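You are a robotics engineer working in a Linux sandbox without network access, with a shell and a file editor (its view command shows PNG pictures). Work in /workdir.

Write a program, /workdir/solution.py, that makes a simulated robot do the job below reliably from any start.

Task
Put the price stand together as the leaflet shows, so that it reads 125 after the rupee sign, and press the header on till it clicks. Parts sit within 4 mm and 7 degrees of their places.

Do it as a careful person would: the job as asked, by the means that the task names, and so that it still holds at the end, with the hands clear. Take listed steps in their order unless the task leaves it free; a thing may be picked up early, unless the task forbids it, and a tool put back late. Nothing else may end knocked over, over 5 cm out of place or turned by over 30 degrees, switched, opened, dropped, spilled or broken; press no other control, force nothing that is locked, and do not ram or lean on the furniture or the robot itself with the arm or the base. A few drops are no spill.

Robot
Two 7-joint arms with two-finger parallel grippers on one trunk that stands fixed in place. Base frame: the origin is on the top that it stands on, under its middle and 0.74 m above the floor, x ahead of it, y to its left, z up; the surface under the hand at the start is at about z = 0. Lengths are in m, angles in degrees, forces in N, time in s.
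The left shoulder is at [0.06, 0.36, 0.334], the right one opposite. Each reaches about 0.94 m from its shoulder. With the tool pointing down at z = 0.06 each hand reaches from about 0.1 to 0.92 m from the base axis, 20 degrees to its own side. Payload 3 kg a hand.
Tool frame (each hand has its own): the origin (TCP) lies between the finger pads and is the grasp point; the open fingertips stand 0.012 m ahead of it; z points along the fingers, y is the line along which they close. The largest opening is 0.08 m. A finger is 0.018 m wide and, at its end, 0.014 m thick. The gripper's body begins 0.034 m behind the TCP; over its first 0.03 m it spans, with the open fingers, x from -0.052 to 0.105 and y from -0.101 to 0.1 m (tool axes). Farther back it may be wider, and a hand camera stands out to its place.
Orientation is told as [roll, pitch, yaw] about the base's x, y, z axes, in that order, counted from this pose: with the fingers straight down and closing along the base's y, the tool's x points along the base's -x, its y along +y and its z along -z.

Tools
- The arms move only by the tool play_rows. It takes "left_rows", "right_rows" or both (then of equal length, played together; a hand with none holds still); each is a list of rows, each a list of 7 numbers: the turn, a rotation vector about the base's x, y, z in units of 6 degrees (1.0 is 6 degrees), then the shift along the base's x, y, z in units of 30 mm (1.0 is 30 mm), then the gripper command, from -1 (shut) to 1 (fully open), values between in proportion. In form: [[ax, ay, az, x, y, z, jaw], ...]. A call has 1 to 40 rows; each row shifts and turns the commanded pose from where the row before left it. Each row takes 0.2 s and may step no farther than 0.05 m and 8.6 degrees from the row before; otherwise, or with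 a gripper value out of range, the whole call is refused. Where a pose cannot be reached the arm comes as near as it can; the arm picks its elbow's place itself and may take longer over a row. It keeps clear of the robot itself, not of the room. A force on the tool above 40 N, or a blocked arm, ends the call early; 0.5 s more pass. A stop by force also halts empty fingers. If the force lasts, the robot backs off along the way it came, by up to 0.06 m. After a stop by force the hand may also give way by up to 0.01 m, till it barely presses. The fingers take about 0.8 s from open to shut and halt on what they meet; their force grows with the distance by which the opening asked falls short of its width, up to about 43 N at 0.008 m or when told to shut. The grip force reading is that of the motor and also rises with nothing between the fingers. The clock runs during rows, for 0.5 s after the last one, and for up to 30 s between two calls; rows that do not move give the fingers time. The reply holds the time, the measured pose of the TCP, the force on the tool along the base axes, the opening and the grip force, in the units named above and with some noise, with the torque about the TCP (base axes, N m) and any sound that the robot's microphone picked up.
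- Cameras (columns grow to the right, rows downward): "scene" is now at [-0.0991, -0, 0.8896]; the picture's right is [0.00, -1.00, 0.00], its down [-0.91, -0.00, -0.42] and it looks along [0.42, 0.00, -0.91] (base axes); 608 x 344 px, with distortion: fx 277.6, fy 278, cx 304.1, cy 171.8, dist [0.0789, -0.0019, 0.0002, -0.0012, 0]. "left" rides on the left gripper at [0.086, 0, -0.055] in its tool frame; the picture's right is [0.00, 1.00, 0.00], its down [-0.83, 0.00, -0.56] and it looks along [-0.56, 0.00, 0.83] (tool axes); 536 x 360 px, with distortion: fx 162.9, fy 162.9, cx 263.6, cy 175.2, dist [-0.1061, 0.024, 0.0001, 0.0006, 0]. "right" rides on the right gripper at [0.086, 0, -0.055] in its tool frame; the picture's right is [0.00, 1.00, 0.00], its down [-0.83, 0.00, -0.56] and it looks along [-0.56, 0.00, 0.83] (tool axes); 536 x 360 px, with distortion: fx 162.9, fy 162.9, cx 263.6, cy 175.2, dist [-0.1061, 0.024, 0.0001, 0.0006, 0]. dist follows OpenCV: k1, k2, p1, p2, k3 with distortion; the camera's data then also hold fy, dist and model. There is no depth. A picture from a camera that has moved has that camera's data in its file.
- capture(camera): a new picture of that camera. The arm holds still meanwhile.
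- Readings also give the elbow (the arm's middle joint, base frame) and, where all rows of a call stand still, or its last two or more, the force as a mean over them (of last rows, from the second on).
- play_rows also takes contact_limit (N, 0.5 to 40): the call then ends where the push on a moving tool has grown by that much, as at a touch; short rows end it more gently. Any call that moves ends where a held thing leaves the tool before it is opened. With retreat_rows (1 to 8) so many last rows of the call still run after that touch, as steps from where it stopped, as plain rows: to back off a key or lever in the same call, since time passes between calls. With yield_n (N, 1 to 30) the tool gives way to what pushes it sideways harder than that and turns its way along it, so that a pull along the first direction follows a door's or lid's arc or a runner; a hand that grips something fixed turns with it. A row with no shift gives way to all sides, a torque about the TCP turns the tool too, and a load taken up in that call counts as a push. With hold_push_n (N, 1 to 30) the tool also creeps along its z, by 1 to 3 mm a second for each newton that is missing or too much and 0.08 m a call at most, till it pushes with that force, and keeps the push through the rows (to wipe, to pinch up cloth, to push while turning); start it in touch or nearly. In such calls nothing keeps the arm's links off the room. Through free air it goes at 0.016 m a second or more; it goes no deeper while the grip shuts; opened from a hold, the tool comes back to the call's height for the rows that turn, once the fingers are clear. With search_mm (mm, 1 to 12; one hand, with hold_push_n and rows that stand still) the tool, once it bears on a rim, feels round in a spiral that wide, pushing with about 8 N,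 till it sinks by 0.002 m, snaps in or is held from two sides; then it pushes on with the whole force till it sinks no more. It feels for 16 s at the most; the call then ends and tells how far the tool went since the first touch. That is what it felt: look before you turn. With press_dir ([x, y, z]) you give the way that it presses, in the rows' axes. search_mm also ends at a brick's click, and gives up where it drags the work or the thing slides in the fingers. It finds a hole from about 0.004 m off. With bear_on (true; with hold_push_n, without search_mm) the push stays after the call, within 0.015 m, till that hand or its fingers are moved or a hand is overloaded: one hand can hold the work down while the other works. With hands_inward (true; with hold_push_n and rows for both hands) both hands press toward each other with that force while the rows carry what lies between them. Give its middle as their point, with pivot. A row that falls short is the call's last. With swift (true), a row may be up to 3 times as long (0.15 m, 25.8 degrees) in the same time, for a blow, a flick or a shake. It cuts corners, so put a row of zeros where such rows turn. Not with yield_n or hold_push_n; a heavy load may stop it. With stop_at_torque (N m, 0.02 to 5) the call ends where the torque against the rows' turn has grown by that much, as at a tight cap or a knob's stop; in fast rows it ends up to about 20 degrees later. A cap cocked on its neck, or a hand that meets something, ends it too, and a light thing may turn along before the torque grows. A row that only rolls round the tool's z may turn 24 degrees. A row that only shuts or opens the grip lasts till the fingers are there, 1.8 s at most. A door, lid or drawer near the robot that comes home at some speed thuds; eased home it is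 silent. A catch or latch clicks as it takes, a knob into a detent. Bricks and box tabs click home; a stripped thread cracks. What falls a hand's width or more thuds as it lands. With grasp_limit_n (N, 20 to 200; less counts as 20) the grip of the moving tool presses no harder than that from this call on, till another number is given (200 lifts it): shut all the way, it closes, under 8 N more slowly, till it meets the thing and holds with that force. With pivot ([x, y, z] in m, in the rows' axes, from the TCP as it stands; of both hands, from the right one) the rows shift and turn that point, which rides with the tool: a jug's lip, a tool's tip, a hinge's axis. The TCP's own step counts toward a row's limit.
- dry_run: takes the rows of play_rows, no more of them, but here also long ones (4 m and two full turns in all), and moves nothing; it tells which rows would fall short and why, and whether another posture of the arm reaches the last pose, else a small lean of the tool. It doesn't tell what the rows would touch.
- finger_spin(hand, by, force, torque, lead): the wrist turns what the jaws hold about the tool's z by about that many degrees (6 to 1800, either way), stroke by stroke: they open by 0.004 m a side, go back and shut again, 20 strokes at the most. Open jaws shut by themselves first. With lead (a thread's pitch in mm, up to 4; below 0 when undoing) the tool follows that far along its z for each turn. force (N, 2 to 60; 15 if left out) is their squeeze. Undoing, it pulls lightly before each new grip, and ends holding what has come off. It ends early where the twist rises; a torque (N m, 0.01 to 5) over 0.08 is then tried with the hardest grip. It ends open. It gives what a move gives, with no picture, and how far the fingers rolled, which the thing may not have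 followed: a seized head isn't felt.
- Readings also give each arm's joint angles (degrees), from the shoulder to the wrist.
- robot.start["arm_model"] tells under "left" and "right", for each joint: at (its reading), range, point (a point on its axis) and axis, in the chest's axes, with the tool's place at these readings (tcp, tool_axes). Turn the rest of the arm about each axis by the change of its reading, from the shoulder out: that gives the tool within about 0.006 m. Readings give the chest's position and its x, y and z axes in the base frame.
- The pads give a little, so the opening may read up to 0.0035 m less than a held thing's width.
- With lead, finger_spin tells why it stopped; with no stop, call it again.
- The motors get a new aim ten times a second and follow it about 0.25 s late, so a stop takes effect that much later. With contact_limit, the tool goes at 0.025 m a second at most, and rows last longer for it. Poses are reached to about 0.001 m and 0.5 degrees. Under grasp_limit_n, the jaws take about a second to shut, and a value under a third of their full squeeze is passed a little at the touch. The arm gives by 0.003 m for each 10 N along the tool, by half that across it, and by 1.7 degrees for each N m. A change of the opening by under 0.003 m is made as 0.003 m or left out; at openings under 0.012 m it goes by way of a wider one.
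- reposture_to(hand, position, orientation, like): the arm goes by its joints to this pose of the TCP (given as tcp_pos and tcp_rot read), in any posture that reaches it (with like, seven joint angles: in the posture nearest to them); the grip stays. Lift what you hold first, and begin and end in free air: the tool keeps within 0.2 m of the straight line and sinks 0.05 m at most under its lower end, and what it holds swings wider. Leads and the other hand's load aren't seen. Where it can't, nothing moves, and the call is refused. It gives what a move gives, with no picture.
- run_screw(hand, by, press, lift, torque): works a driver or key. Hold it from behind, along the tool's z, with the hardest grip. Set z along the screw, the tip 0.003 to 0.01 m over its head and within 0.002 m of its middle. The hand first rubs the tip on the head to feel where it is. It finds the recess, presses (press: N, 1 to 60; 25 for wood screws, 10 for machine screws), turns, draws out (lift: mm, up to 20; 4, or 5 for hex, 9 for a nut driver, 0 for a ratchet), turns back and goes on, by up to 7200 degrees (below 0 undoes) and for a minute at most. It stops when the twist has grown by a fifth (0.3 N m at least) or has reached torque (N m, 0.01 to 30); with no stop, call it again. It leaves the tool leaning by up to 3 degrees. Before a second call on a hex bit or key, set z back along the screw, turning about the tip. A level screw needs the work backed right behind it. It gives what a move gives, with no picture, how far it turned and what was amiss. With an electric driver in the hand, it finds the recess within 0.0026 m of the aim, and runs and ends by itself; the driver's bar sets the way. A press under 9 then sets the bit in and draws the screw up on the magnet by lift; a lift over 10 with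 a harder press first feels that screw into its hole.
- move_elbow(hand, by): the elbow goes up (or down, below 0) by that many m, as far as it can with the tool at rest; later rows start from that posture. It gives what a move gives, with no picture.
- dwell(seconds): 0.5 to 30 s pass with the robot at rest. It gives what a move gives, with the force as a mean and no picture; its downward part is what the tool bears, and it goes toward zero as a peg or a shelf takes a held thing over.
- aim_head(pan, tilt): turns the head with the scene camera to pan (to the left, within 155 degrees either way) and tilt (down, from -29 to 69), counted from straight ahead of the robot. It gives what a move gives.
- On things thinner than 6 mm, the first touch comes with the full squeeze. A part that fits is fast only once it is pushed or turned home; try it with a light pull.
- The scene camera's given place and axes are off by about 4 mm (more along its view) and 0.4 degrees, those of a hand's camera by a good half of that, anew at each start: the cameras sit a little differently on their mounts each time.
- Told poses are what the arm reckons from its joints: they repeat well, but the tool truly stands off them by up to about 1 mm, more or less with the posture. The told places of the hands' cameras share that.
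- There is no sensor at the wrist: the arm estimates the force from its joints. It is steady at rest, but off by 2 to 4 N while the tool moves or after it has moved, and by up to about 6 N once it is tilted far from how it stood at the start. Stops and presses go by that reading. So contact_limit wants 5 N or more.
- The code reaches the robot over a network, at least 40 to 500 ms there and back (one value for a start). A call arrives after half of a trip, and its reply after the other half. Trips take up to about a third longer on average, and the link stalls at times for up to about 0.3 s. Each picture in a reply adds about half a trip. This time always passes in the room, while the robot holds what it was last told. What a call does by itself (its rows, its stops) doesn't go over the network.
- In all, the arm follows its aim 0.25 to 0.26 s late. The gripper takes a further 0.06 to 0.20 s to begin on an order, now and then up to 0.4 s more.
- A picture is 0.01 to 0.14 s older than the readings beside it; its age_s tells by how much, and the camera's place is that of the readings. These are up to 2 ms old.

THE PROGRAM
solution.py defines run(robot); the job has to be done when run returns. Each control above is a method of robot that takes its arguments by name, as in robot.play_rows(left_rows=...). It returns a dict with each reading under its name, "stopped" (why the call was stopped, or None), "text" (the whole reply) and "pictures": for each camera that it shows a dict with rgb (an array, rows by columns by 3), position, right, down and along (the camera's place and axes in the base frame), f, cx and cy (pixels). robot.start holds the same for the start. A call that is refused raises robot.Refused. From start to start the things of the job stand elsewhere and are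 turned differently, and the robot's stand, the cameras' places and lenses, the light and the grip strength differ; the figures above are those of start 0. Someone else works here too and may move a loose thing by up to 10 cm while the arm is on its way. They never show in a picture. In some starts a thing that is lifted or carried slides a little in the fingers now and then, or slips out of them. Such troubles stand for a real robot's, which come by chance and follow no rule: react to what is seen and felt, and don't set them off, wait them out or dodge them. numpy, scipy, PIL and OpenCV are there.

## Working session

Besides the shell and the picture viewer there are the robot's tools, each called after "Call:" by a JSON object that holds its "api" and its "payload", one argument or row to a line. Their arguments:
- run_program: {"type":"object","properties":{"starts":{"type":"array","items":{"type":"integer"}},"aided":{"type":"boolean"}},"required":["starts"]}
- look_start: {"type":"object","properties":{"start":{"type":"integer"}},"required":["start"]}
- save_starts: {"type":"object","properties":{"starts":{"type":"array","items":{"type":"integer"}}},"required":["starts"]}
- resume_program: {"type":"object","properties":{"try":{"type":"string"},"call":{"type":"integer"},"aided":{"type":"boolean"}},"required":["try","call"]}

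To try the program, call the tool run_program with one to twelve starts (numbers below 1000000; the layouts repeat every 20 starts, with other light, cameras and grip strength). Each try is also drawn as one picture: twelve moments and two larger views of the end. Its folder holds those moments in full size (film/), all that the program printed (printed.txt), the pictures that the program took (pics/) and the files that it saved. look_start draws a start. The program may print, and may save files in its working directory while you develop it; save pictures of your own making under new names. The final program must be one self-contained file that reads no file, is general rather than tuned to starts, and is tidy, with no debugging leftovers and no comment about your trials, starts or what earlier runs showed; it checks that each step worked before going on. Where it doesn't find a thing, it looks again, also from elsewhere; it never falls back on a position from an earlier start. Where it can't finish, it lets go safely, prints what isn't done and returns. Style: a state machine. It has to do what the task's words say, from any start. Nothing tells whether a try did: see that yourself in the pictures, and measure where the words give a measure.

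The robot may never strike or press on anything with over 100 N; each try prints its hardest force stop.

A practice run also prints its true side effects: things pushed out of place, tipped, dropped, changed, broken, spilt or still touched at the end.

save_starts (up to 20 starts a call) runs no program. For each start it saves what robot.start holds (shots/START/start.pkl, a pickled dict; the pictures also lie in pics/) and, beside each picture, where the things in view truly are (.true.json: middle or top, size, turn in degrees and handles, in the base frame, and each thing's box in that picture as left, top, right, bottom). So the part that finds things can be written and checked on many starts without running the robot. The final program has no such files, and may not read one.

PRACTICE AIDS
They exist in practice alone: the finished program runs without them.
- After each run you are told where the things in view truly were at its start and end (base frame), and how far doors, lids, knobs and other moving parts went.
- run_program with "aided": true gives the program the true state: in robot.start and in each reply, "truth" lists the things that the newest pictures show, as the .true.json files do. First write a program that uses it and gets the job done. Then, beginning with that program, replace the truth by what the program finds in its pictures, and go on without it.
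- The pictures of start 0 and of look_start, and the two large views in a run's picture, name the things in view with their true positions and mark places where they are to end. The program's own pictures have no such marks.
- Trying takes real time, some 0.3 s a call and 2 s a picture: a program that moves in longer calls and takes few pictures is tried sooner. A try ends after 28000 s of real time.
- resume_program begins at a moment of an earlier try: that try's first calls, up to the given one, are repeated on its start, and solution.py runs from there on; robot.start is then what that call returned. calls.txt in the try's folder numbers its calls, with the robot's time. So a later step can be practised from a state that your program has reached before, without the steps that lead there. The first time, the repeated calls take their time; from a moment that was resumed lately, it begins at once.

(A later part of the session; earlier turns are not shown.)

```bash
cd /workdir; cat runs/011*/printed.txt
```

```text
diag
[[ 0.    0.    0.4   0.3  -0.5   0.3  -0.1   0.3 ]
 [-0.1  -0.1  -0.5  -0.1  -0.4  -0.2  -0.1  -0.5 ]
 [-1.3  -0.9  -0.9  -1.1  -1.3  -0.7  -1.1  -1.1 ]
 [-0.    0.28  0.35  0.35  0.28  0.28  0.28 -0.14]
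 [-0.    0.15  0.22  0.22  0.15  0.15  0.15 -0.15]
 [-0.3   0.    0.    0.    0.    0.   -0.1  -0.3 ]]
vert
[[ 0.2   0.1   0.    0.3   0.1   0.4   0.2   0.  ]
 [-0.3  -0.7  -0.5  -0.5  -0.5  -0.2  -0.2   0.  ]
 [-0.6  -1.   -1.3  -1.   -1.   -1.   -1.   -0.7 ]
 [ 0.07  0.07  0.07  0.07  0.07  0.07  0.07  0.07]
 [-0.07 -0.07 -0.07 -0.07 -0.07 -0.07 -0.07 -0.07]
 [-0.2  -0.2  -0.2  -0.2  -0.2  -0.2  -0.2  -0.2 ]]
wait
[[ 0.   -0.1  -0.1  -0.1  -0.1 ]
 [ 0.    0.    0.    0.    0.  ]
 [-0.8  -0.8  -0.8  -0.8  -0.8 ]
 [ 0.07  0.07  0.07  0.07  0.07]
 [-0.07 -0.07 -0.07 -0.07 -0.07]
 [-0.2  -0.2  -0.2  -0.2  -0.2 ]]
xsteps
[[ 0.    0.    0.6   0.6   1.5   1.4   1.9   1.9   1.9   1.9   1.3   1.4   0.6   0.7   0.7  -0.4 ]
 [ 0.    0.   -0.3  -0.3   0.3   0.3  -1.   -0.9  -0.9  -0.9   0.1   0.   -0.2  -0.2  -0.2  -0.7 ]
 [-0.8  -0.8  -0.8  -0.7  -0.8  -0.8  -0.7  -0.7  -0.7  -0.7  -0.9  -0.9  -0.8  -0.9  -0.8  -0.9 ]
 [ 0.07  0.07  0.07  0.07  0.07  0.07  0.07  0.07  0.07  0.07  0.07  0.07  0.07  0.07  0.07  0.07]
 [-0.07 -0.07 -0.07 -0.07 -0.07 -0.07 -0.07 -0.07 -0.07 -0.07 -0.07 -0.07 -0.07 -0.07 -0.07 -0.07]
 [-0.2  -0.2  -0.2  -0.2  -0.2  -0.2  -0.2  -0.2  -0.2  -0.2  -0.2  -0.2  -0.2  -0.2  -0.2  -0.2 ]]
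down1
[[-0.3  -0.5  -0.2  -0.5  -0.4  -0.3  -0.3  -0.4  -0.3  -0.4  -0.4  -0.4  -0.3  -0.5 ]
 [-0.9  -0.8  -0.9  -0.7  -0.7  -0.8  -0.8  -0.8  -0.6  -0.7  -0.7  -0.6  -0.7  -0.9 ]
 [-1.2  -1.1  -1.1  -1.3  -1.3  -1.3  -0.2  -0.6  -0.6  -0.8  -0.7  -0.8  -0.9  -1.  ]
 [ 0.07  0.07  0.07  0.07  0.07  0.07  0.07  0.07  0.07  0.07  0.07  0.07  0.07  0.07]
 [-0.07 -0.07 -0.07 -0.07 -0.07 -0.07 -0.07 -0.07 -0.07 -0.07 -0.07 -0.07 -0.07 -0.07]
 [-0.2  -0.2  -0.2  -0.2  -0.2  -0.2  -0.2  -0.2  -0.2  -0.2  -0.2  -0.2  -0.2  -0.2 ]]
down3
[[-0.2  -0.2   0.   -0.3  -0.3  -0.1  -0.3  -0.2  -0.6  -0.4 ]
 [-0.6  -0.4  -0.2  -0.2   0.   -0.2  -0.1  -0.2  -0.2   0.1 ]
 [-1.   -1.3  -1.4  -1.4  -1.7  -1.8  -1.9  -2.   -2.5  -2.4 ]
 [ 0.07  0.07  0.07  0.07  0.07  0.07  0.07  0.07  0.07  0.07]
 [-0.07 -0.07 -0.07 -0.07 -0.07 -0.07 -0.07 -0.07 -0.07 -0.07]
 [-0.2  -0.2  -0.2  -0.2  -0.2  -0.2  -0.2  -0.2  -0.2  -0.2 ]]
down3 limit
[[-0.1   0.1  -0.4   0.   -0.1  -0.2  -0.3  -0.1  -0.2  -0.1 ]
 [-0.2  -0.3   0.    0.    0.   -0.1  -0.1   0.    0.   -0.1 ]
 [-2.8  -3.   -3.4  -3.6  -3.5  -3.7  -3.8  -4.1  -4.4  -4.3 ]
 [ 0.07  0.07  0.07  0.07  0.07  0.07  0.07  0.07  0.07  0.07]
 [-0.07 -0.07 -0.07 -0.07 -0.07 -0.07 -0.07 -0.07 -0.07 -0.07]
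 [-0.2  -0.2  -0.2  -0.2  -0.2  -0.2  -0.2  -0.2  -0.2  -0.2 ]]
vert fast
[[-0.2  -0.2  -0.3  -0.3  -0.4  -0.5  -0.4  -0.3 ]
 [ 0.1  -0.6  -0.3  -0.7  -0.5  -0.3  -0.2  -0.5 ]
 [-4.4  -4.8  -5.   -5.1  -5.1  -5.2  -5.1  -4.5 ]
 [ 0.07  0.07  0.07  0.07  0.07  0.07  0.07  0.07]
 [-0.07 -0.07 -0.07 -0.07 -0.07 -0.07 -0.07 -0.07]
 [-0.2  -0.2  -0.2  -0.2  -0.2  -0.2  -0.2  -0.2 ]]
```

```bash
cd /workdir && ls -la . dev runs && cat dev/build.sh && cat dev/p1_geo.py dev/p2_arm.py
```

```text
.:
total 44
drwxr-xr-x  7 agent agent 4096 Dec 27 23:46 .
drwxr-xr-x 22 root  root  4096 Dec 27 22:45 ..
drwxr-xr-x  2 agent agent 4096 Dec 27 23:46 dev
drwxr-xr-x  2 agent agent 4096 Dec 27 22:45 pics
drwxr-xr-x 20 agent agent 4096 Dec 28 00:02 runs
drwxr-xr-x 22 agent agent 4096 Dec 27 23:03 shots
-rw-r--r--  1 agent agent 9374 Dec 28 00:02 solution.py
drwxr-xr-x  3 agent agent 4096 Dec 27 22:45 start0

dev:
total 124
drwxr-xr-x 2 agent agent  4096 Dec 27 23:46 .
drwxr-xr-x 7 agent agent  4096 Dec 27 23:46 ..
-rw-r--r-- 1 agent agent  4387 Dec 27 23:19 base.py
-rwxr-xr-x 1 agent agent   244 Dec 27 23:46 build.sh
-rw-r--r-- 1 agent agent  4575 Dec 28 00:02 debug.py
-rw-r--r-- 1 agent agent  5223 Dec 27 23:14 dims.py
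-rw-r--r-- 1 agent agent  1587 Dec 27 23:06 kin.py
-rw-r--r-- 1 agent agent   863 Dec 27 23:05 mont.py
-rw-r--r-- 1 agent agent  1224 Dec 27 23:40 off.py
-rw-r--r-- 1 agent agent  2362 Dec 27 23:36 p1_geo.py
-rw-r--r-- 1 agent agent  5684 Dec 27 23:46 p2_arm.py
-rw-r--r-- 1 agent agent  5600 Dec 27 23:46 p3_model.py
-rw-r--r-- 1 agent agent 15988 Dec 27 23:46 p4_vision.py
-rw-r--r-- 1 agent agent 21069 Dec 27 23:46 p5_job.py
-rw-r--r-- 1 agent agent  2156 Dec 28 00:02 replay.py
-rw-r--r-- 1 agent agent  4864 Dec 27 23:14 vis0.py
-rw-r--r-- 1 agent agent   957 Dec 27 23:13 zoom.py

runs:
total 80
drwxr-xr-x 20 agent agent 4096 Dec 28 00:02 .
drwxr-xr-x  7 agent agent 4096 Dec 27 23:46 ..
drwxr-xr-x  4 agent agent 4096 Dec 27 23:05 002_start0
drwxr-xr-x  4 agent agent 4096 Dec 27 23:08 003_start15
drwxr-xr-x  4 agent agent 4096 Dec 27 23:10 004_start15
drwxr-xr-x  4 agent agent 4096 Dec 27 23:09 004_start18
drwxr-xr-x  4 agent agent 4096 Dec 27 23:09 004_start2
drwxr-xr-x  4 agent agent 4096 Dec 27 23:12 005_start4
drwxr-xr-x  4 agent agent 4096 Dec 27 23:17 006_start4
drwxr-xr-x  4 agent agent 4096 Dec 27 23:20 007_start4
drwxr-xr-x  4 agent agent 4096 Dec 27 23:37 008_start18
drwxr-xr-x  4 agent agent 4096 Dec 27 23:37 008_start22
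drwxr-xr-x  4 agent agent 4096 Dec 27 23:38 009_start20
drwxr-xr-x  4 agent agent 4096 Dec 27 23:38 009_start27
drwxr-xr-x  4 agent agent 4096 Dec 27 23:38 009_start29
drwxr-xr-x  4 agent agent 4096 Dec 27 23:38 009_start30
drwxr-xr-x  4 agent agent 4096 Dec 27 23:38 009_start31
drwxr-xr-x  4 agent agent 4096 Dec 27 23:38 009_start35
drwxr-xr-x  4 agent agent 4096 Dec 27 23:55 010_start21
drwxr-xr-x  4 agent agent 4096 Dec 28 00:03 011_start21
#!/bin/bash
cd /workdir; cat dev/p1_geo.py dev/p2_arm.py dev/p3_model.py dev/p4_vision.py dev/p5_job.py > solution.py
[ "$1" = debug ] && cat dev/debug.py >> solution.py
python -m py_compile solution.py && rm -rf __pycache__; wc -l solution.py
"""Put the price stand together: stem, frame, the tiles for "rupee 1 2 5", then the header.

The hand cameras find the foot and the two holders by colour. Box models of the parts are
then fitted to the edges in the pictures, the held part and its seat together, and the part
is fed in under a force limit. The state machine in Job checks every step.
"""
import itertools

import cv2
import numpy as np
from numpy.linalg import inv, norm
from scipy.optimize import linear_sum_assignment
from scipy.spatial.transform import Rotation

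MM = 0.001
DEG = np.pi / 180


# ---------------------------------------------------------------- poses (4 x 4 matrices)

def pose(at=(0, 0, 0), yaw=0.0, pitch=0.0, roll=0.0):
    matrix = np.eye(4)
    matrix[:3, :3] = Rotation.from_euler("xyz", [roll, pitch, yaw], degrees=True).as_matrix()
    matrix[:3, 3] = at
    return matrix


FINGERS_DOWN = np.diag([-1.0, 1.0, -1.0, 1.0])


def hand_pose(at, yaw, lean=0.0):
    """Fingers down; a positive lean tips the hand toward the side of its camera."""
    return pose(at, yaw, -lean) @ FINGERS_DOWN


def nudge(change):
    """The pose for a shift and a rotation vector."""
    matrix = np.eye(4)
    matrix[:3, :3] = cv2.Rodrigues(np.asarray(change[3:], float))[0]
    matrix[:3, 3] = change[:3]
    return matrix


def shifted(matrix, by):
    return pose(by) @ matrix


def raised(matrix, height):
    """The same pose, at this height at least."""
    return shifted(matrix, (0, 0, max(0.0, height - matrix[2, 3])))


def difference(start, goal):
    """Shift and rotation vector from one pose to another, in the base's axes."""
    turn = Rotation.from_matrix(goal[:3, :3] @ start[:3, :3].T).as_rotvec()
    return np.r_[goal[:3, 3] - start[:3, 3], turn]


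def advanced(matrix, change):
    result = nudge(np.r_[0, 0, 0, change[3:]]) @ matrix
    result[:3, 3] = matrix[:3, 3] + change[:3]
    return result


def carry(matrix, points):
    return np.asarray(points) @ matrix[:3, :3].T + matrix[:3, 3]


def heading(matrix):
    return np.degrees(np.arctan2(matrix[1, 0], matrix[0, 0]))


def wrap(angle, period=360.0):
    return (angle + period / 2) % period - period / 2


def spread(x, y, z, roll, pitch, yaw):
    """Standard deviations of a pose, given in millimetres and degrees."""
    return np.array([x * MM, y * MM, z * MM, roll * DEG, pitch * DEG, yaw * DEG])


# ---------------------------------------------------------------- the arms

TRAVEL = 0.30       # height of the TCP between places
MOUNT_SPREAD = spread(2.5, 2.5, 2.5, 0.3, 0.3, 0.3)


def camera_pose(picture):
    matrix = pose(picture["position"])
    axes = np.array([picture["right"], picture["down"], picture["along"]]).T
    matrix[:3, :3] = Rotation.from_matrix(axes).as_matrix()
    return matrix


class Arm:
    """One arm with its gripper and its camera."""

    def __init__(self, robot, side):
        self.robot, self.side = robot, side
        self.sign = 1 if side == "left" else -1
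        self.shoulder = np.add(robot.start["chest position"], robot.start["arm_model"][side]["point"][1])
        self.note(robot.start)
        self.aim = self.pose.copy()
        self.jaw = 1.0
        self.parked = self.calibrated = False
        self.told_mount = inv(self.pose) @ camera_pose(robot.start["pictures"][side])
        self.mount_error = np.zeros(6)
        self.mount_doubt = np.diag(MOUNT_SPREAD ** 2)

    def note(self, reply):
        roll, pitch, yaw = reply[self.side + "_tcp_rot"]
        self.pose = pose(reply[self.side + "_tcp_pos"], yaw, pitch, roll) @ FINGERS_DOWN
        self.width = reply[self.side + "_width"]
        self.force = np.array(reply[self.side + "_contact_force"])
        self.stopped = reply["stopped"]
        self.text = reply["text"]

    def row(self, change):
        return [float(v) for v in np.r_[change[3:] / (6 * DEG), change[:3] / 0.03, self.jaw]]

    def rows_through(self, goals, step, turn):
        """Rows along straight lines through these poses, no longer than step and turn."""
        rows, start = [], self.aim
        for goal in goals:
            change = difference(start, goal)
            count = int(np.ceil(max(norm(change[:3]) / step, norm(change[3:]) / (turn * DEG), 1e-3)))
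            rows += [self.row(change / count)] * count
            start = goal
        return rows

    def play(self, rows, **options):
        """Play rows and keep track of the commanded pose. False if the arm was stopped."""
        for first in range(0, len(rows), 40):
            batch = rows[first:first + 40]
            self.note(self.robot.play_rows(**{self.side + "_rows": batch}, **options))
            for row in batch:
                self.aim = advanced(self.aim, np.r_[np.multiply(row[3:6], 0.03), np.multiply(row[:3], 6 * DEG)])
            if self.stopped or "hold_push_n" in options or norm(self.aim[:3, 3] - self.pose[:3, 3]) > 0.008:
                self.aim = self.pose.copy()
            if self.stopped:
                return False
        return True

    def move(self, *goals, step=0.035, turn=7.0, **options):
        """Go through these poses. True if the last one was reached."""
        went = self.play(self.rows_through(goals, step, turn), **options)
        return went and norm(goals[-1][:3, 3] - self.pose[:3, 3]) < 0.008

    def can_follow(self, *goals):
        rows = self.rows_through(goals, 0.05, 15.0)
        if len(rows) > 40:
            rows = self.rows_through(goals, 0.15, 40.0)
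        try:
            return "every row is in reach" in self.robot.dry_run(**{self.side + "_rows": rows})["text"]
        except self.robot.Refused:
            return False

    def set_opening(self, width):
        self.jaw = float(np.clip(width / 0.04 - 1, -1, 1))

    def grip(self, width):
        self.set_opening(width)
        self.play([self.row(np.zeros(6))])

    def bearing(self, at):
        return np.degrees(np.arctan2(at[1] - self.shoulder[1], at[0] - self.shoulder[0]))

    def wrist_turn(self, tool):
        """About where the last joint stands with the elbow up."""
        return self.sign * wrap(heading(tool @ FINGERS_DOWN) - self.bearing(tool[:3, 3]))

    def strain(self, tool):
        """0 for a pose in the middle of the arm's range, 1 and more where it cannot be held."""
        flange = tool[:3, 3] - 0.207 * tool[:3, 2] - self.shoulder
        outward = flange - tool[:3, 2] * (flange @ tool[:3, 2])
        stretch = norm(flange - 0.088 * outward / norm(outward))
        return max(abs(stretch - 0.468) / 0.235, abs(self.wrist_turn(tool) + 20) / 130)

    def swing(self, bearing, radius, height):
        """Turn the whole arm about its shoulder, with the elbow up."""
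        at = self.shoulder + radius * np.array([np.cos(bearing * DEG), np.sin(bearing * DEG), 0])
        at[2] = height
        like = [-self.sign * bearing, -36 + 230 * (radius - 0.36), 0, 140, 0, 65, 0]
        self.note(self.robot.reposture_to(hand=self.side, position=[float(v) for v in at],
                                          orientation=[0.0, 0.0, float(bearing)], like=[float(v) for v in like]))
        self.aim = self.pose.copy()
        return not self.stopped

    def draw_in(self):
        """Up and toward the shoulder, away from whatever stands behind the work."""
        outward = self.pose[:3, 3] - self.shoulder
        outward[2] = 0
        high = shifted(raised(self.pose, 0.38), -0.02 * outward / norm(outward))
        near = shifted(high, -(norm(outward) - 0.40) * outward / norm(outward))
        return self.move(high, near)

    def park(self):
        if not self.parked:
            self.draw_in()
            for bearing, radius, height in ((0, 0.36, 0.38), (65, 0.36, 0.38), (134, 0.46, 0.33)):
                self.swing(self.sign * bearing, radius, height)
            self.parked = True

    def unpark(self):
        """Bring the hand over the work."""
        for bearing in (65, 0) if self.parked else ():
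            self.swing(self.sign * bearing, 0.36, 0.38)
        self.swing(-self.sign * 55, 0.42, 0.36)
        self.parked = False
```

```bash
cd /workdir && cat dev/p3_model.py dev/p4_vision.py
```

```text
# ---------------------------------------------------------------- the things, as boxes
# A thing's origin is the middle of its underside; its front faces -x. Boxes are in
# millimetres: (x from, x to, y from, y to, z from, z to).

ON_TABLE = spread(15, 15, 1.0, 0.15, 0.15, 5.0)
IN_HOLDER = spread(0.5, 0.5, 0.2, 0.3, 0.4, 0.7)
IN_SOCKET = spread(0.6, 0.6, 0.4, 0.7, 0.7, 3.0)
IN_POCKET = spread(0.6, 0.6, 0.4, 0.3, 1.0, 1.0)
IN_FINGERS = spread(0.3, 0.7, 0.7, 0.6, 0.3, 0.3)


def block(depth, width, bottom, top):
    return [(-depth / 2, depth / 2, -width / 2, width / 2, bottom, top)]


def mirrored(*boxes):
    return list(boxes) + [(a, b, -d, -c, e, f) for a, b, c, d, e, f in boxes]


def socket(outer, bottom, top):
    far, near = outer / 2, 10.8
    return ([(-far, -near, -far, far, bottom, top), (near, far, -far, far, bottom, top)]
            + mirrored((-near, near, near, far, bottom, top)))


class Body:
    """A rigid thing. Its pose is its seat in a parent (a body, an arm or the table) and a fitted error."""

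    def __init__(self, name, **boxes_by_colour):
        self.name = name
        self.colours = [colour for colour, boxes in boxes_by_colour.items() for _ in boxes]
        self.boxes = np.vstack(list(boxes_by_colour.values())).reshape(-1, 3, 2) * MM
        self.height = self.boxes[:, 2, 1].max()
        self.put(None, None, ON_TABLE)

    def put(self, parent, seat, play, pivot=(0, 0, 0)):
        self.parent, self.seat, self.play = parent, seat, play
        self.pivot = pose(pivot)
        self.error = np.zeros(6)

    def chain(self):
        """This body and those that carry it."""
        return [self] + (self.parent.chain() if isinstance(self.parent, Body) else [])

    def known(self):
        return all(body.seat is not None for body in self.chain())

    def held(self):
        return isinstance(self.parent, Arm)

    def in_parent(self):
        return self.seat @ self.pivot @ nudge(self.error) @ inv(self.pivot)

    def pose(self, tool=None):
        if self.held():
            return (self.parent.pose if tool is None else tool) @ self.in_parent()
        return self.in_parent() if self.parent is None else self.parent.pose() @ self.in_parent()


def make_foot():
    return Body("foot", dark=block(124.8, 124.8, 0, 12) + socket(33.2, 12, 46))


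def make_stem():
    return Body("stem", metal=block(19.6, 19.6, 0, 85))


def make_frame():
    plates = [(3.3, 6.8, -99, 99, 20.8, 78), (-6.8, 3.3, -99, 99, 20.8, 28), (-6.8, -3.3, -99, 99, 28, 33)]
    walls = block(6.6, 2.8, 28, 78) + mirrored((-3.3, 3.3, 47.1, 49.9, 28, 78), (-3.3, 3.3, 95.6, 99, 28, 78))
    lips = [(-6.8, -3.3, -5.3, 5.3, 33, 78)] + mirrored((-6.8, -3.3, 43.2, 53.8, 33, 78),
                                                         (-6.8, -3.3, 91.6, 99, 33, 78))
    return Body("frame", red=plates + walls + lips + socket(29.6, 0, 20))


def make_header():
    return Body("header", red=block(13.8, 197.6, 0, 25.3), yellow=block(3.8, 169.7, 25.3, 69.9))


def make_tile(name):
    return Body(name, white=block(4.9, 43.6, 0, 70))


def make_board():
    return Body("parts holder", wood=block(190.4, 220.4, 0, 18))


def make_rack():
    return Body("tile holder", wood=[(-70, 0, -100, 100, 0, 17), (0, 70, -100, 100, 0, 39)])


def make_fingers(opening):
    inner = opening / 2 / MM
    return Body("fingers", robot=mirrored((-10, 10, inner - 0.5, inner + 16, -13, 13),
                                          (-12, 12, inner, inner + 35, -40, -6)))


HAND = Body("hand", robot=[(-33, 33, -101, 101, -130, -34), (-52, 105, -30, 30, -100, -34)])
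MAST = Body("mast", robot=block(110, 110, 0, 60) + block(90, 70, 60, 140) + block(50, 50, 140, 900))

BOARD_SEATS = {"stem": (-0.0683, 0, 0.006), "header": (-0.010, 0, 0.018), "frame": (0.065, 0, 0.018)}
RACK_SEATS = [(x, y, z) for x, z in ((-0.035, 0.008), (0.035, 0.030)) for y in (0.064, 0.0, -0.064)]
POCKETS = {"rupee": 0.0728, "1": 0.02425, "2": -0.02425, "5": -0.0728}


def cast(origin, rays, solids):
    """What the rays meet first among (pose, boxes) solids: ray length, running box number, face normal."""
    nearest, number, normal = np.full(len(rays), np.inf), np.full(len(rays), -1), np.zeros((len(rays), 3))
    each, first = np.arange(len(rays)), 0
    for place, boxes in solids:
        local = rays @ place[:3, :3] + 1e-12
        cuts = (boxes - carry(inv(place), origin)[:, None])[None] / local[:, None, :, None]
        enters, leaves = np.minimum(cuts[..., 0], cuts[..., 1]), np.maximum(cuts[..., 0], cuts[..., 1])
        length = enters.max(2)
        length[(length > leaves.min(2)) | (length <= 0)] = np.inf
        box = length.argmin(1)
        axis = enters[each, box].argmax(1)
        closer = length[each, box] < nearest
        nearest[closer] = length[each, box][closer]
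        number[closer] = first + box[closer]
        normal[closer] = (-np.sign(local[each, axis])[:, None] * place[:3, :3].T[axis])[closer]
        first += len(boxes)
    return nearest, number, normal


def gap(body, place, other, other_place):
    """The widest slab that parts two bodies along one of their axes; below 0 where they meet."""
    axes = np.vstack([place[:3, :3].T, other_place[:3, :3].T])
    spans = []
    for thing, where in ((body, place), (other, other_place)):
        half = np.diff(thing.boxes, axis=2)[..., 0] / 2
        spans.append((carry(where, thing.boxes.mean(2)) @ axes.T, half @ np.abs(axes @ where[:3, :3]).T))
    (middle, reach), (other_middle, other_reach) = spans
    return (np.abs(middle[:, None] - other_middle) - reach[:, None] - other_reach).max(2).min()


# ---------------------------------------------------------------- seeing

VIEW_SPREAD = spread(0.2, 0.2, 0.2, 0.04, 0.04, 0.04)     # of the told pose, between nearby views
CLEAR_ROWS = 0.77   # below this share of a picture the gripper's body fills it


def ramp(values, low, high):
    return np.clip((values - low) / (high - low), 0, 1)


def balanced(rgb):
    """The picture in units of the bright, nearly grey table top."""
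    image = cv2.GaussianBlur(rgb.astype(np.float32), (0, 0), 0.6) + 3
    pixels = image[:int(0.6 * len(image)):3, ::3].reshape(-1, 3)
    tint = np.log(pixels / pixels.mean(1, keepdims=True))
    grey = np.zeros(3)
    for width in (0.25, 0.15, 0.1):
        miss = norm(tint - grey, axis=1)
        plain = pixels[miss <= max(width, np.percentile(miss, 10))]
        white = np.median(plain[plain.sum(1) >= np.median(plain.sum(1))], axis=0)
        grey = np.log(white / white.mean())
    return image / white


class View:
    """A picture of a hand camera, with the pose that the hand had."""

    def __init__(self, arm, picture):
        self.arm, self.fingers = arm, make_fingers(arm.width)
        self.told_tool = camera_pose(picture) @ inv(arm.told_mount)
        self.error = np.zeros(6)
        self.focal = np.array([picture["f"], picture.get("fy", picture["f"])])
        self.centre = np.array([picture["cx"], picture["cy"]])
        self.lens = picture.get("dist", np.zeros(5))
        self.image = balanced(picture["rgb"])
        red, green, blue = np.log(self.image).transpose(2, 0, 1)
        warm, reddish = ramp(red - blue, 0.18, 0.3), ramp(red - green, 0.35, 0.5)
        yellowish = ramp(green - blue, 0.42, 0.55) * (1 - reddish)
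        self.masks = {"red": warm * reddish, "yellow": warm * yellowish,
                      "wood": warm * (1 - reddish) * (1 - yellowish),
                      "dark": ramp(-green, 0.3, 0.6) * ramp(blue - red, -0.12, 0.0),
                      "white": ramp(green, -1.0, -0.7) * (1 - warm)}

    def tool(self):
        return self.told_tool @ nudge(self.error)

    def camera(self):
        return self.tool() @ self.arm.told_mount @ nudge(self.arm.mount_error)

    def project(self, points):
        local = carry(inv(self.camera()), points)
        depth = np.maximum(local[..., 2], 1e-4)
        x, y = local[..., 0] / depth, local[..., 1] / depth
        square = np.minimum(x * x + y * y, 4.0)
        k1, k2, p1, p2, k3 = self.lens
        swell = 1 + square * (k1 + square * (k2 + square * k3))
        return self.centre + self.focal * np.stack([x * swell + 2 * p1 * x * y + p2 * (square + 2 * x * x),
                                                    y * swell + 2 * p2 * x * y + p1 * (square + 2 * y * y)], -1)

    def shows(self, pixels):
        rows, columns = self.image.shape[:2]
        return ((pixels > 6) & (pixels < (columns - 7, CLEAR_ROWS * rows))).all(-1)

    def read(self, pixels, image=None, mode=cv2.INTER_LINEAR):
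        """Values at a two-dimensional array of pixels."""
        return cv2.remap(self.image if image is None else image, pixels.astype(np.float32), None, mode,
                         borderMode=cv2.BORDER_REPLICATE)

    def solids(self, scene):
        return [(body.pose(self.tool()), body.boxes) for body in scene] + [(self.tool(), self.fingers.boxes)]

    def unhidden(self, points, scene):
        """Which of the points the camera has in plain view."""
        eye = self.camera()[:3, 3]
        rays = points.reshape(-1, 3) - eye
        short = (1 - cast(eye, rays, self.solids(scene))[0]) * norm(rays, axis=1)
        return self.shows(self.project(points)) & (short < 0.001).reshape(points.shape[:-1])


class Outline:
    """Points on those edges of a body that a view should show, each with room to both sides."""

    def __init__(self, view, body, scene, room):
        self.view, self.body = view, body
        place, eye = body.pose(view.tool()), view.camera()[:3, 3]
        corners = np.array(list(itertools.product((0, 1), repeat=3)))
        pairs = [(a, b) for a in range(8) for b in range(a) if np.abs(corners[a] - corners[b]).sum() == 1]
        ends = body.boxes[:, np.arange(3), corners][:, pairs].reshape(-1, 2, 3)
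        length = np.minimum(norm(np.diff(view.project(carry(place, ends)), axis=1)[:, 0], axis=1), 300)
        count = np.where(length > 4, np.clip((length - 3) / 3, 1, 40), 0).astype(int)
        edge = np.repeat(np.arange(len(ends)), count)
        order = np.arange(len(edge)) - np.repeat(np.cumsum(count) - count, count)
        share = (1.5 + (order + 0.5) * (length - 3)[edge] / count[edge]) / length[edge]
        along = ends[edge, 1] - ends[edge, 0]
        points = carry(place, ends[edge, 0] + share[:, None] * along)
        keep = view.shows(view.project(points))
        edge, points, along = edge[keep], points[keep], along[keep] @ place[:3, :3].T

        pixels = view.project(points)
        slopes = np.stack([view.project(points + step) - pixels for step in 1e-5 * np.eye(3)], -1) / 1e-5
        across = np.einsum("nij,nj->ni", slopes, along)[:, ::-1] * (-1, 1)
        across /= norm(across, axis=1)[:, None] + 1e-12
        gain = np.einsum("ni,nij->nj", across, slopes)
        one_pixel = gain / (gain ** 2).sum(1)[:, None].clip(1e-9)

        rays = points - eye + np.array([-0.03, 0.03, -room, room])[:, None, None] * one_pixel
        reach, box, normal = cast(eye, rays.reshape(-1, 3), view.solids(scene))
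        beyond = (reach.reshape(4, -1)[:2] - 1) * norm(points - eye, axis=1)
        box, normal = box.reshape(4, -1), normal.reshape(4, -1, 3)
        names = [colour for thing in scene + [view.fingers] for colour in thing.colours] + ["table"]
        colour = np.array(names)[box]
        own = sum(len(thing.boxes) for thing in scene[:scene.index(body)]) + edge // 12
        on_edge = ((box[:2] == own) & (np.abs(beyond) < 0.0006)).any(0) & (beyond > -0.0006).all(0)
        bold = colour[0] != colour[1]
        folded = (normal[0] * normal[1]).sum(1) < 0.5
        alone = ((colour[:2] == colour[2:]) & (np.abs(normal[:2] - normal[2:]).sum(2) < 0.3)).all(0)
        keep = on_edge & (bold | folded) & alone & (colour != "robot").all(0)
        self.edge, self.points, self.pixels = edge[keep], points[keep], pixels[keep]
        self.across, self.gain, self.bold = across[keep], gain[keep], bold[keep]

    def measure(self, reach):
        """How far across the nearest clear edge lies from each point, in pixels, and its contrast."""
        if not len(self.edge):
            return np.zeros(0), np.zeros(0)
        steps = np.arange(-reach - 0.75, reach + 0.8, 0.25)
        line = self.pixels[:, None] + steps[:, None] * self.across[:, None]
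        side = (self.across[:, ::-1] * (-1, 1))[:, None]
        profile = sum(self.view.read(line + k * side, mode=cv2.INTER_CUBIC) for k in (-1, 0, 1)) / 3
        slope = norm(profile[:, 4:] - profile[:, :-4], axis=2)
        before, here, after, steps = slope[:, :-2], slope[:, 1:-1], slope[:, 2:], steps[3:-3]
        merit = np.where((here >= before) & (here > after), here * np.exp(-(steps / reach) ** 2), 0)
        best = np.arange(len(merit)), merit.argmax(1)
        bend = np.minimum(before[best] - 2 * here[best] + after[best], -1e-6)
        offset = steps[best[1]] + np.clip(0.125 * (before[best] - after[best]) / bend, -0.25, 0.25)
        return offset, np.where(merit[best] > 0, here[best], 0)

    def response(self, place):
        """Pixels that the points move across for a small shift and turn of this pose."""
        lever = self.points - place[:3, 3]
        return np.hstack([self.gain @ place[:3, :3], np.cross(lever, self.gain) @ place[:3, :3]])


def fit(views, bodies, scene, reaches=(3, 2, 1.5)):
    """Move the bodies, the views and the camera's mount till the outlines lie on the pictured edges."""
    arm = views[0].arm
    free = views + bodies
    slot = {thing: slice(6 * k + 6, 6 * k + 12) for k, thing in enumerate(free)}
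    apart = max(norm(difference(view.told_tool, views[-1].told_tool) * (1, 1, 1, 0.1, 0.1, 0.1)) for view in views)
    spreads = np.concatenate([np.ones(6)] + [VIEW_SPREAD * (0.6 + 8 * apart)] * len(views)
                             + [body.play for body in bodies])
    prior = np.diag(spreads ** -2)
    prior[:6, :6] = inv(arm.mount_doubt)
    mount_before = arm.mount_error.copy()
    for reach in reaches:
        slopes, misses, weights = [], [], []
        for view, body in itertools.product(views, bodies):
            outline = Outline(view, body, scene, min(reach, 2.5))
            miss, contrast = outline.measure(reach)
            slope = np.zeros((len(miss), len(prior)))
            slope[:, :6] = -outline.response(view.camera())
            if not body.held():
                slope[:, slot[view]] = -outline.response(view.tool())
            for link in body.chain():
                if link in slot:
                    slope[:, slot[link]] = outline.response(link.pose(view.tool()) @ link.pivot)
            shared = 0.12 ** 2 + (0.1 * MM * norm(outline.gain, axis=1)) ** 2
            variance = 0.25 ** 2 + shared * np.bincount(outline.edge)[outline.edge]
            slopes.append(slope)
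            misses.append(miss)
            weights.append(ramp(contrast, 0.03, 0.1) * np.where(outline.bold, 1, 0.5) / variance)
        slope, miss, weight = np.vstack(slopes), np.concatenate(misses), np.concatenate(weights)
        errors = np.concatenate([arm.mount_error - mount_before] + [thing.error for thing in free])
        change = np.zeros(len(prior))
        for tolerance in np.geomspace(reach, max(0.5, reach / 4), 6):
            trust = weight / (1 + ((slope @ change - miss) / tolerance) ** 2)
            stiffness = slope.T @ (slope * trust[:, None]) + prior
            change = np.linalg.solve(stiffness, slope.T @ (trust * miss) - prior @ errors)
        arm.mount_error = arm.mount_error + change[:6]
        for thing in free:
            thing.error = thing.error + change[slot[thing]]
    arm.mount_doubt = inv(stiffness)[:6, :6] + np.diag((0.04 * MOUNT_SPREAD) ** 2)


def support(views, body, scene):
    """The share of a body's outline that lies on an edge in the pictures."""
    found = [np.zeros(5)]
    for view in views:
        outline = Outline(view, body, scene, 1.5)
        miss, contrast = outline.measure(1.5)
        found.append(((np.abs(miss) < 0.8) & (contrast > 0.04))[outline.bold])
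    return np.concatenate(found).mean()


def scan(views, body, scene, steps):
    """Set the body to that one of the given pose changes at which its outline meets the most edges."""
    changes = np.array(list(itertools.product(*steps)))
    moves = np.tile(np.eye(4), (len(changes), 1, 1))
    moves[:, :3, :3], moves[:, :3, 3] = Rotation.from_rotvec(changes[:, 3:]).as_matrix(), changes[:, :3]
    score, total = np.zeros(len(changes)), 1e-6
    for view, part in itertools.product(views, [thing for thing in scene if body in thing.chain()]):
        outline = Outline(view, part, scene, 1.0)
        if len(outline.edge):
            keep = slice(None, None, 1 + len(outline.edge) // 120)
            weight = (np.where(outline.bold, 1, 0.4) / np.sqrt(np.bincount(outline.edge)[outline.edge]))[keep]
            hinge = body.pose(view.tool()) @ body.pivot
            places = hinge @ moves @ inv(hinge)
            pixels = view.project(outline.points[keep] @ places[:, :3, :3].transpose(0, 2, 1) + places[:, None, :3, 3])
            across = 0.8 * outline.across[keep]
            contrast = norm(view.read(pixels + across) - view.read(pixels - across), axis=2)
            score += (contrast / (contrast + 0.12)) @ weight
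            total += weight.sum()
    penalty = 0.03 * np.minimum(norm((body.error + changes) / body.play, axis=1) / 8, 1)
    body.error = body.error + changes[np.argmax(score / total - penalty)]


def span(reach, step):
    return np.arange(-round(reach / step), round(reach / step) + 1) * step


# The strokes of each sign, in millimetres to the right of the tile's middle and above its underside.
SIGNS = {
    "rupee": [[(-11, 45), (12, 45)], [(-11, 36), (12, 36)],
              [(-4, 45), (2, 43), (3, 36), (1, 30), (-4, 27), (-9, 26), (5, 12)]],
    "1": [[(-7, 37), (2, 46), (2, 12)]],
    "2": [[(-10, 37), (-7, 43), (0, 46), (7, 43), (10, 37), (7, 30), (-9, 12), (11, 12)]],
    "3": [[(-9, 41), (-5, 45), (0, 46), (6, 44), (9, 38), (6, 32), (-2, 30), (6, 28), (10, 21), (7, 14),
           (0, 12), (-7, 14), (-11, 19)]],
    "5": [[(10, 45), (-7, 45), (-8, 31), (-2, 34), (5, 32), (9, 27), (9, 19), (5, 13), (-1, 11), (-7, 14),
           (-10, 19)]],
    "7": [[(-11, 45), (10, 45), (-3, 12)]],
}


def read_sign(views, tile, scene):
    """How well the tile's front matches each of SIGNS, from -1 to 1, in the view that shows it best."""
    right, up = np.meshgrid(np.arange(-15, 16), np.arange(12, 50))
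    face = np.stack([np.full(right.shape, -2.5), -right, up], -1) * MM
    best, scores = 0.0, np.zeros(len(SIGNS))
    for view in views:
        points = carry(tile.pose(view.tool()), face)
        seen, pixels = view.unhidden(points, scene), view.project(points)
        stretch = np.linalg.svd([pixels[19, 16] - pixels[19, 15], pixels[20, 15] - pixels[19, 15]])[1]
        if seen.mean() < 0.7 or stretch[1] * seen.mean() ** 3 <= best:
            continue
        best = stretch[1] * seen.mean() ** 3
        light = view.read(pixels, mode=cv2.INTER_CUBIC).mean(2)
        ink = (1 - light / cv2.blur(cv2.dilate(light, np.ones((5, 15))), (9, 9)))[seen]
        for k, strokes in enumerate(SIGNS.values()):
            drawn = np.zeros((46, 39), np.float32)
            cv2.polylines(drawn, [np.add(line, (19, -8)).astype(np.int32) for line in strokes], False, 1, 3)
            drawn = cv2.GaussianBlur(drawn, (0, 0), 1.5)
            scores[k] = max(np.corrcoef(drawn[row:row + 38, column:column + 31][seen], ink)[0, 1]
                            for row in range(1, 8) for column in range(2, 7))
    return np.nan_to_num(scores)


CELL = 0.003
TABLE = np.stack(np.meshgrid(np.arange(-0.05, 0.7, CELL), np.arange(-0.65, 0.75, CELL), [0.0],
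                             indexing="ij"), -1)[:, :, 0]


def map_from_above(views, height, value, held):
    """The mean of value(masks) over the views, on a level grid; 0 where none sees it."""
    total, count = 0, 0
    for view in views:
        points = TABLE + (0, 0, height)
        seen = np.repeat(np.repeat(view.unhidden(points[::3, ::3], held), 3, 0), 3, 1)
        seen = seen[:TABLE.shape[0], :TABLE.shape[1]]
        total = total + seen * view.read(view.project(points), value(view.masks))
        count = count + seen
    return (total / np.maximum(count, 1)).astype(np.float32)


def likely_places(views, body, headings, held):
    """Poses on the table where the colour has the body's size and shape, the best first."""
    colour, size = body.colours[0], body.boxes[:, :2, 1].max(0)
    height = body.boxes[:2, 2, 1].mean() if colour == "wood" else body.boxes[0, 2, 1]
    inside = map_from_above(views, height, lambda m: 2 * m[colour] + m["red"] + m["yellow"] - 1, held)
    around = map_from_above(views, height, lambda m: 2 * m[colour] - 1, held)
    steps = np.arange(-60, 61) * CELL
    grid = np.stack(np.meshgrid(steps, steps, indexing="ij"), -1)
    scores = []
    for angle in headings:
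        outside = (np.abs(grid @ pose(yaw=angle)[:2, :2]) - size).max(-1)
        core, band = (outside < 0) & (outside > -0.025), (outside > 0) & (outside < 0.02)
        scores.append(sum(cv2.filter2D(image, -1, (sign * part / part.sum()).astype(np.float32)) / 2
                          for image, part, sign in ((inside, core, 1), (around, band, -1))))
    best, angle = np.max(scores, 0), np.argmax(scores, 0)
    places = []
    while len(places) < 3 and best.max() > 0.3:
        cell = np.unravel_index(best.argmax(), best.shape)
        places.append(pose(TABLE[cell], headings[angle[cell]]))
        best[norm(TABLE - TABLE[cell], axis=-1) < 0.06] = 0
    return places
```

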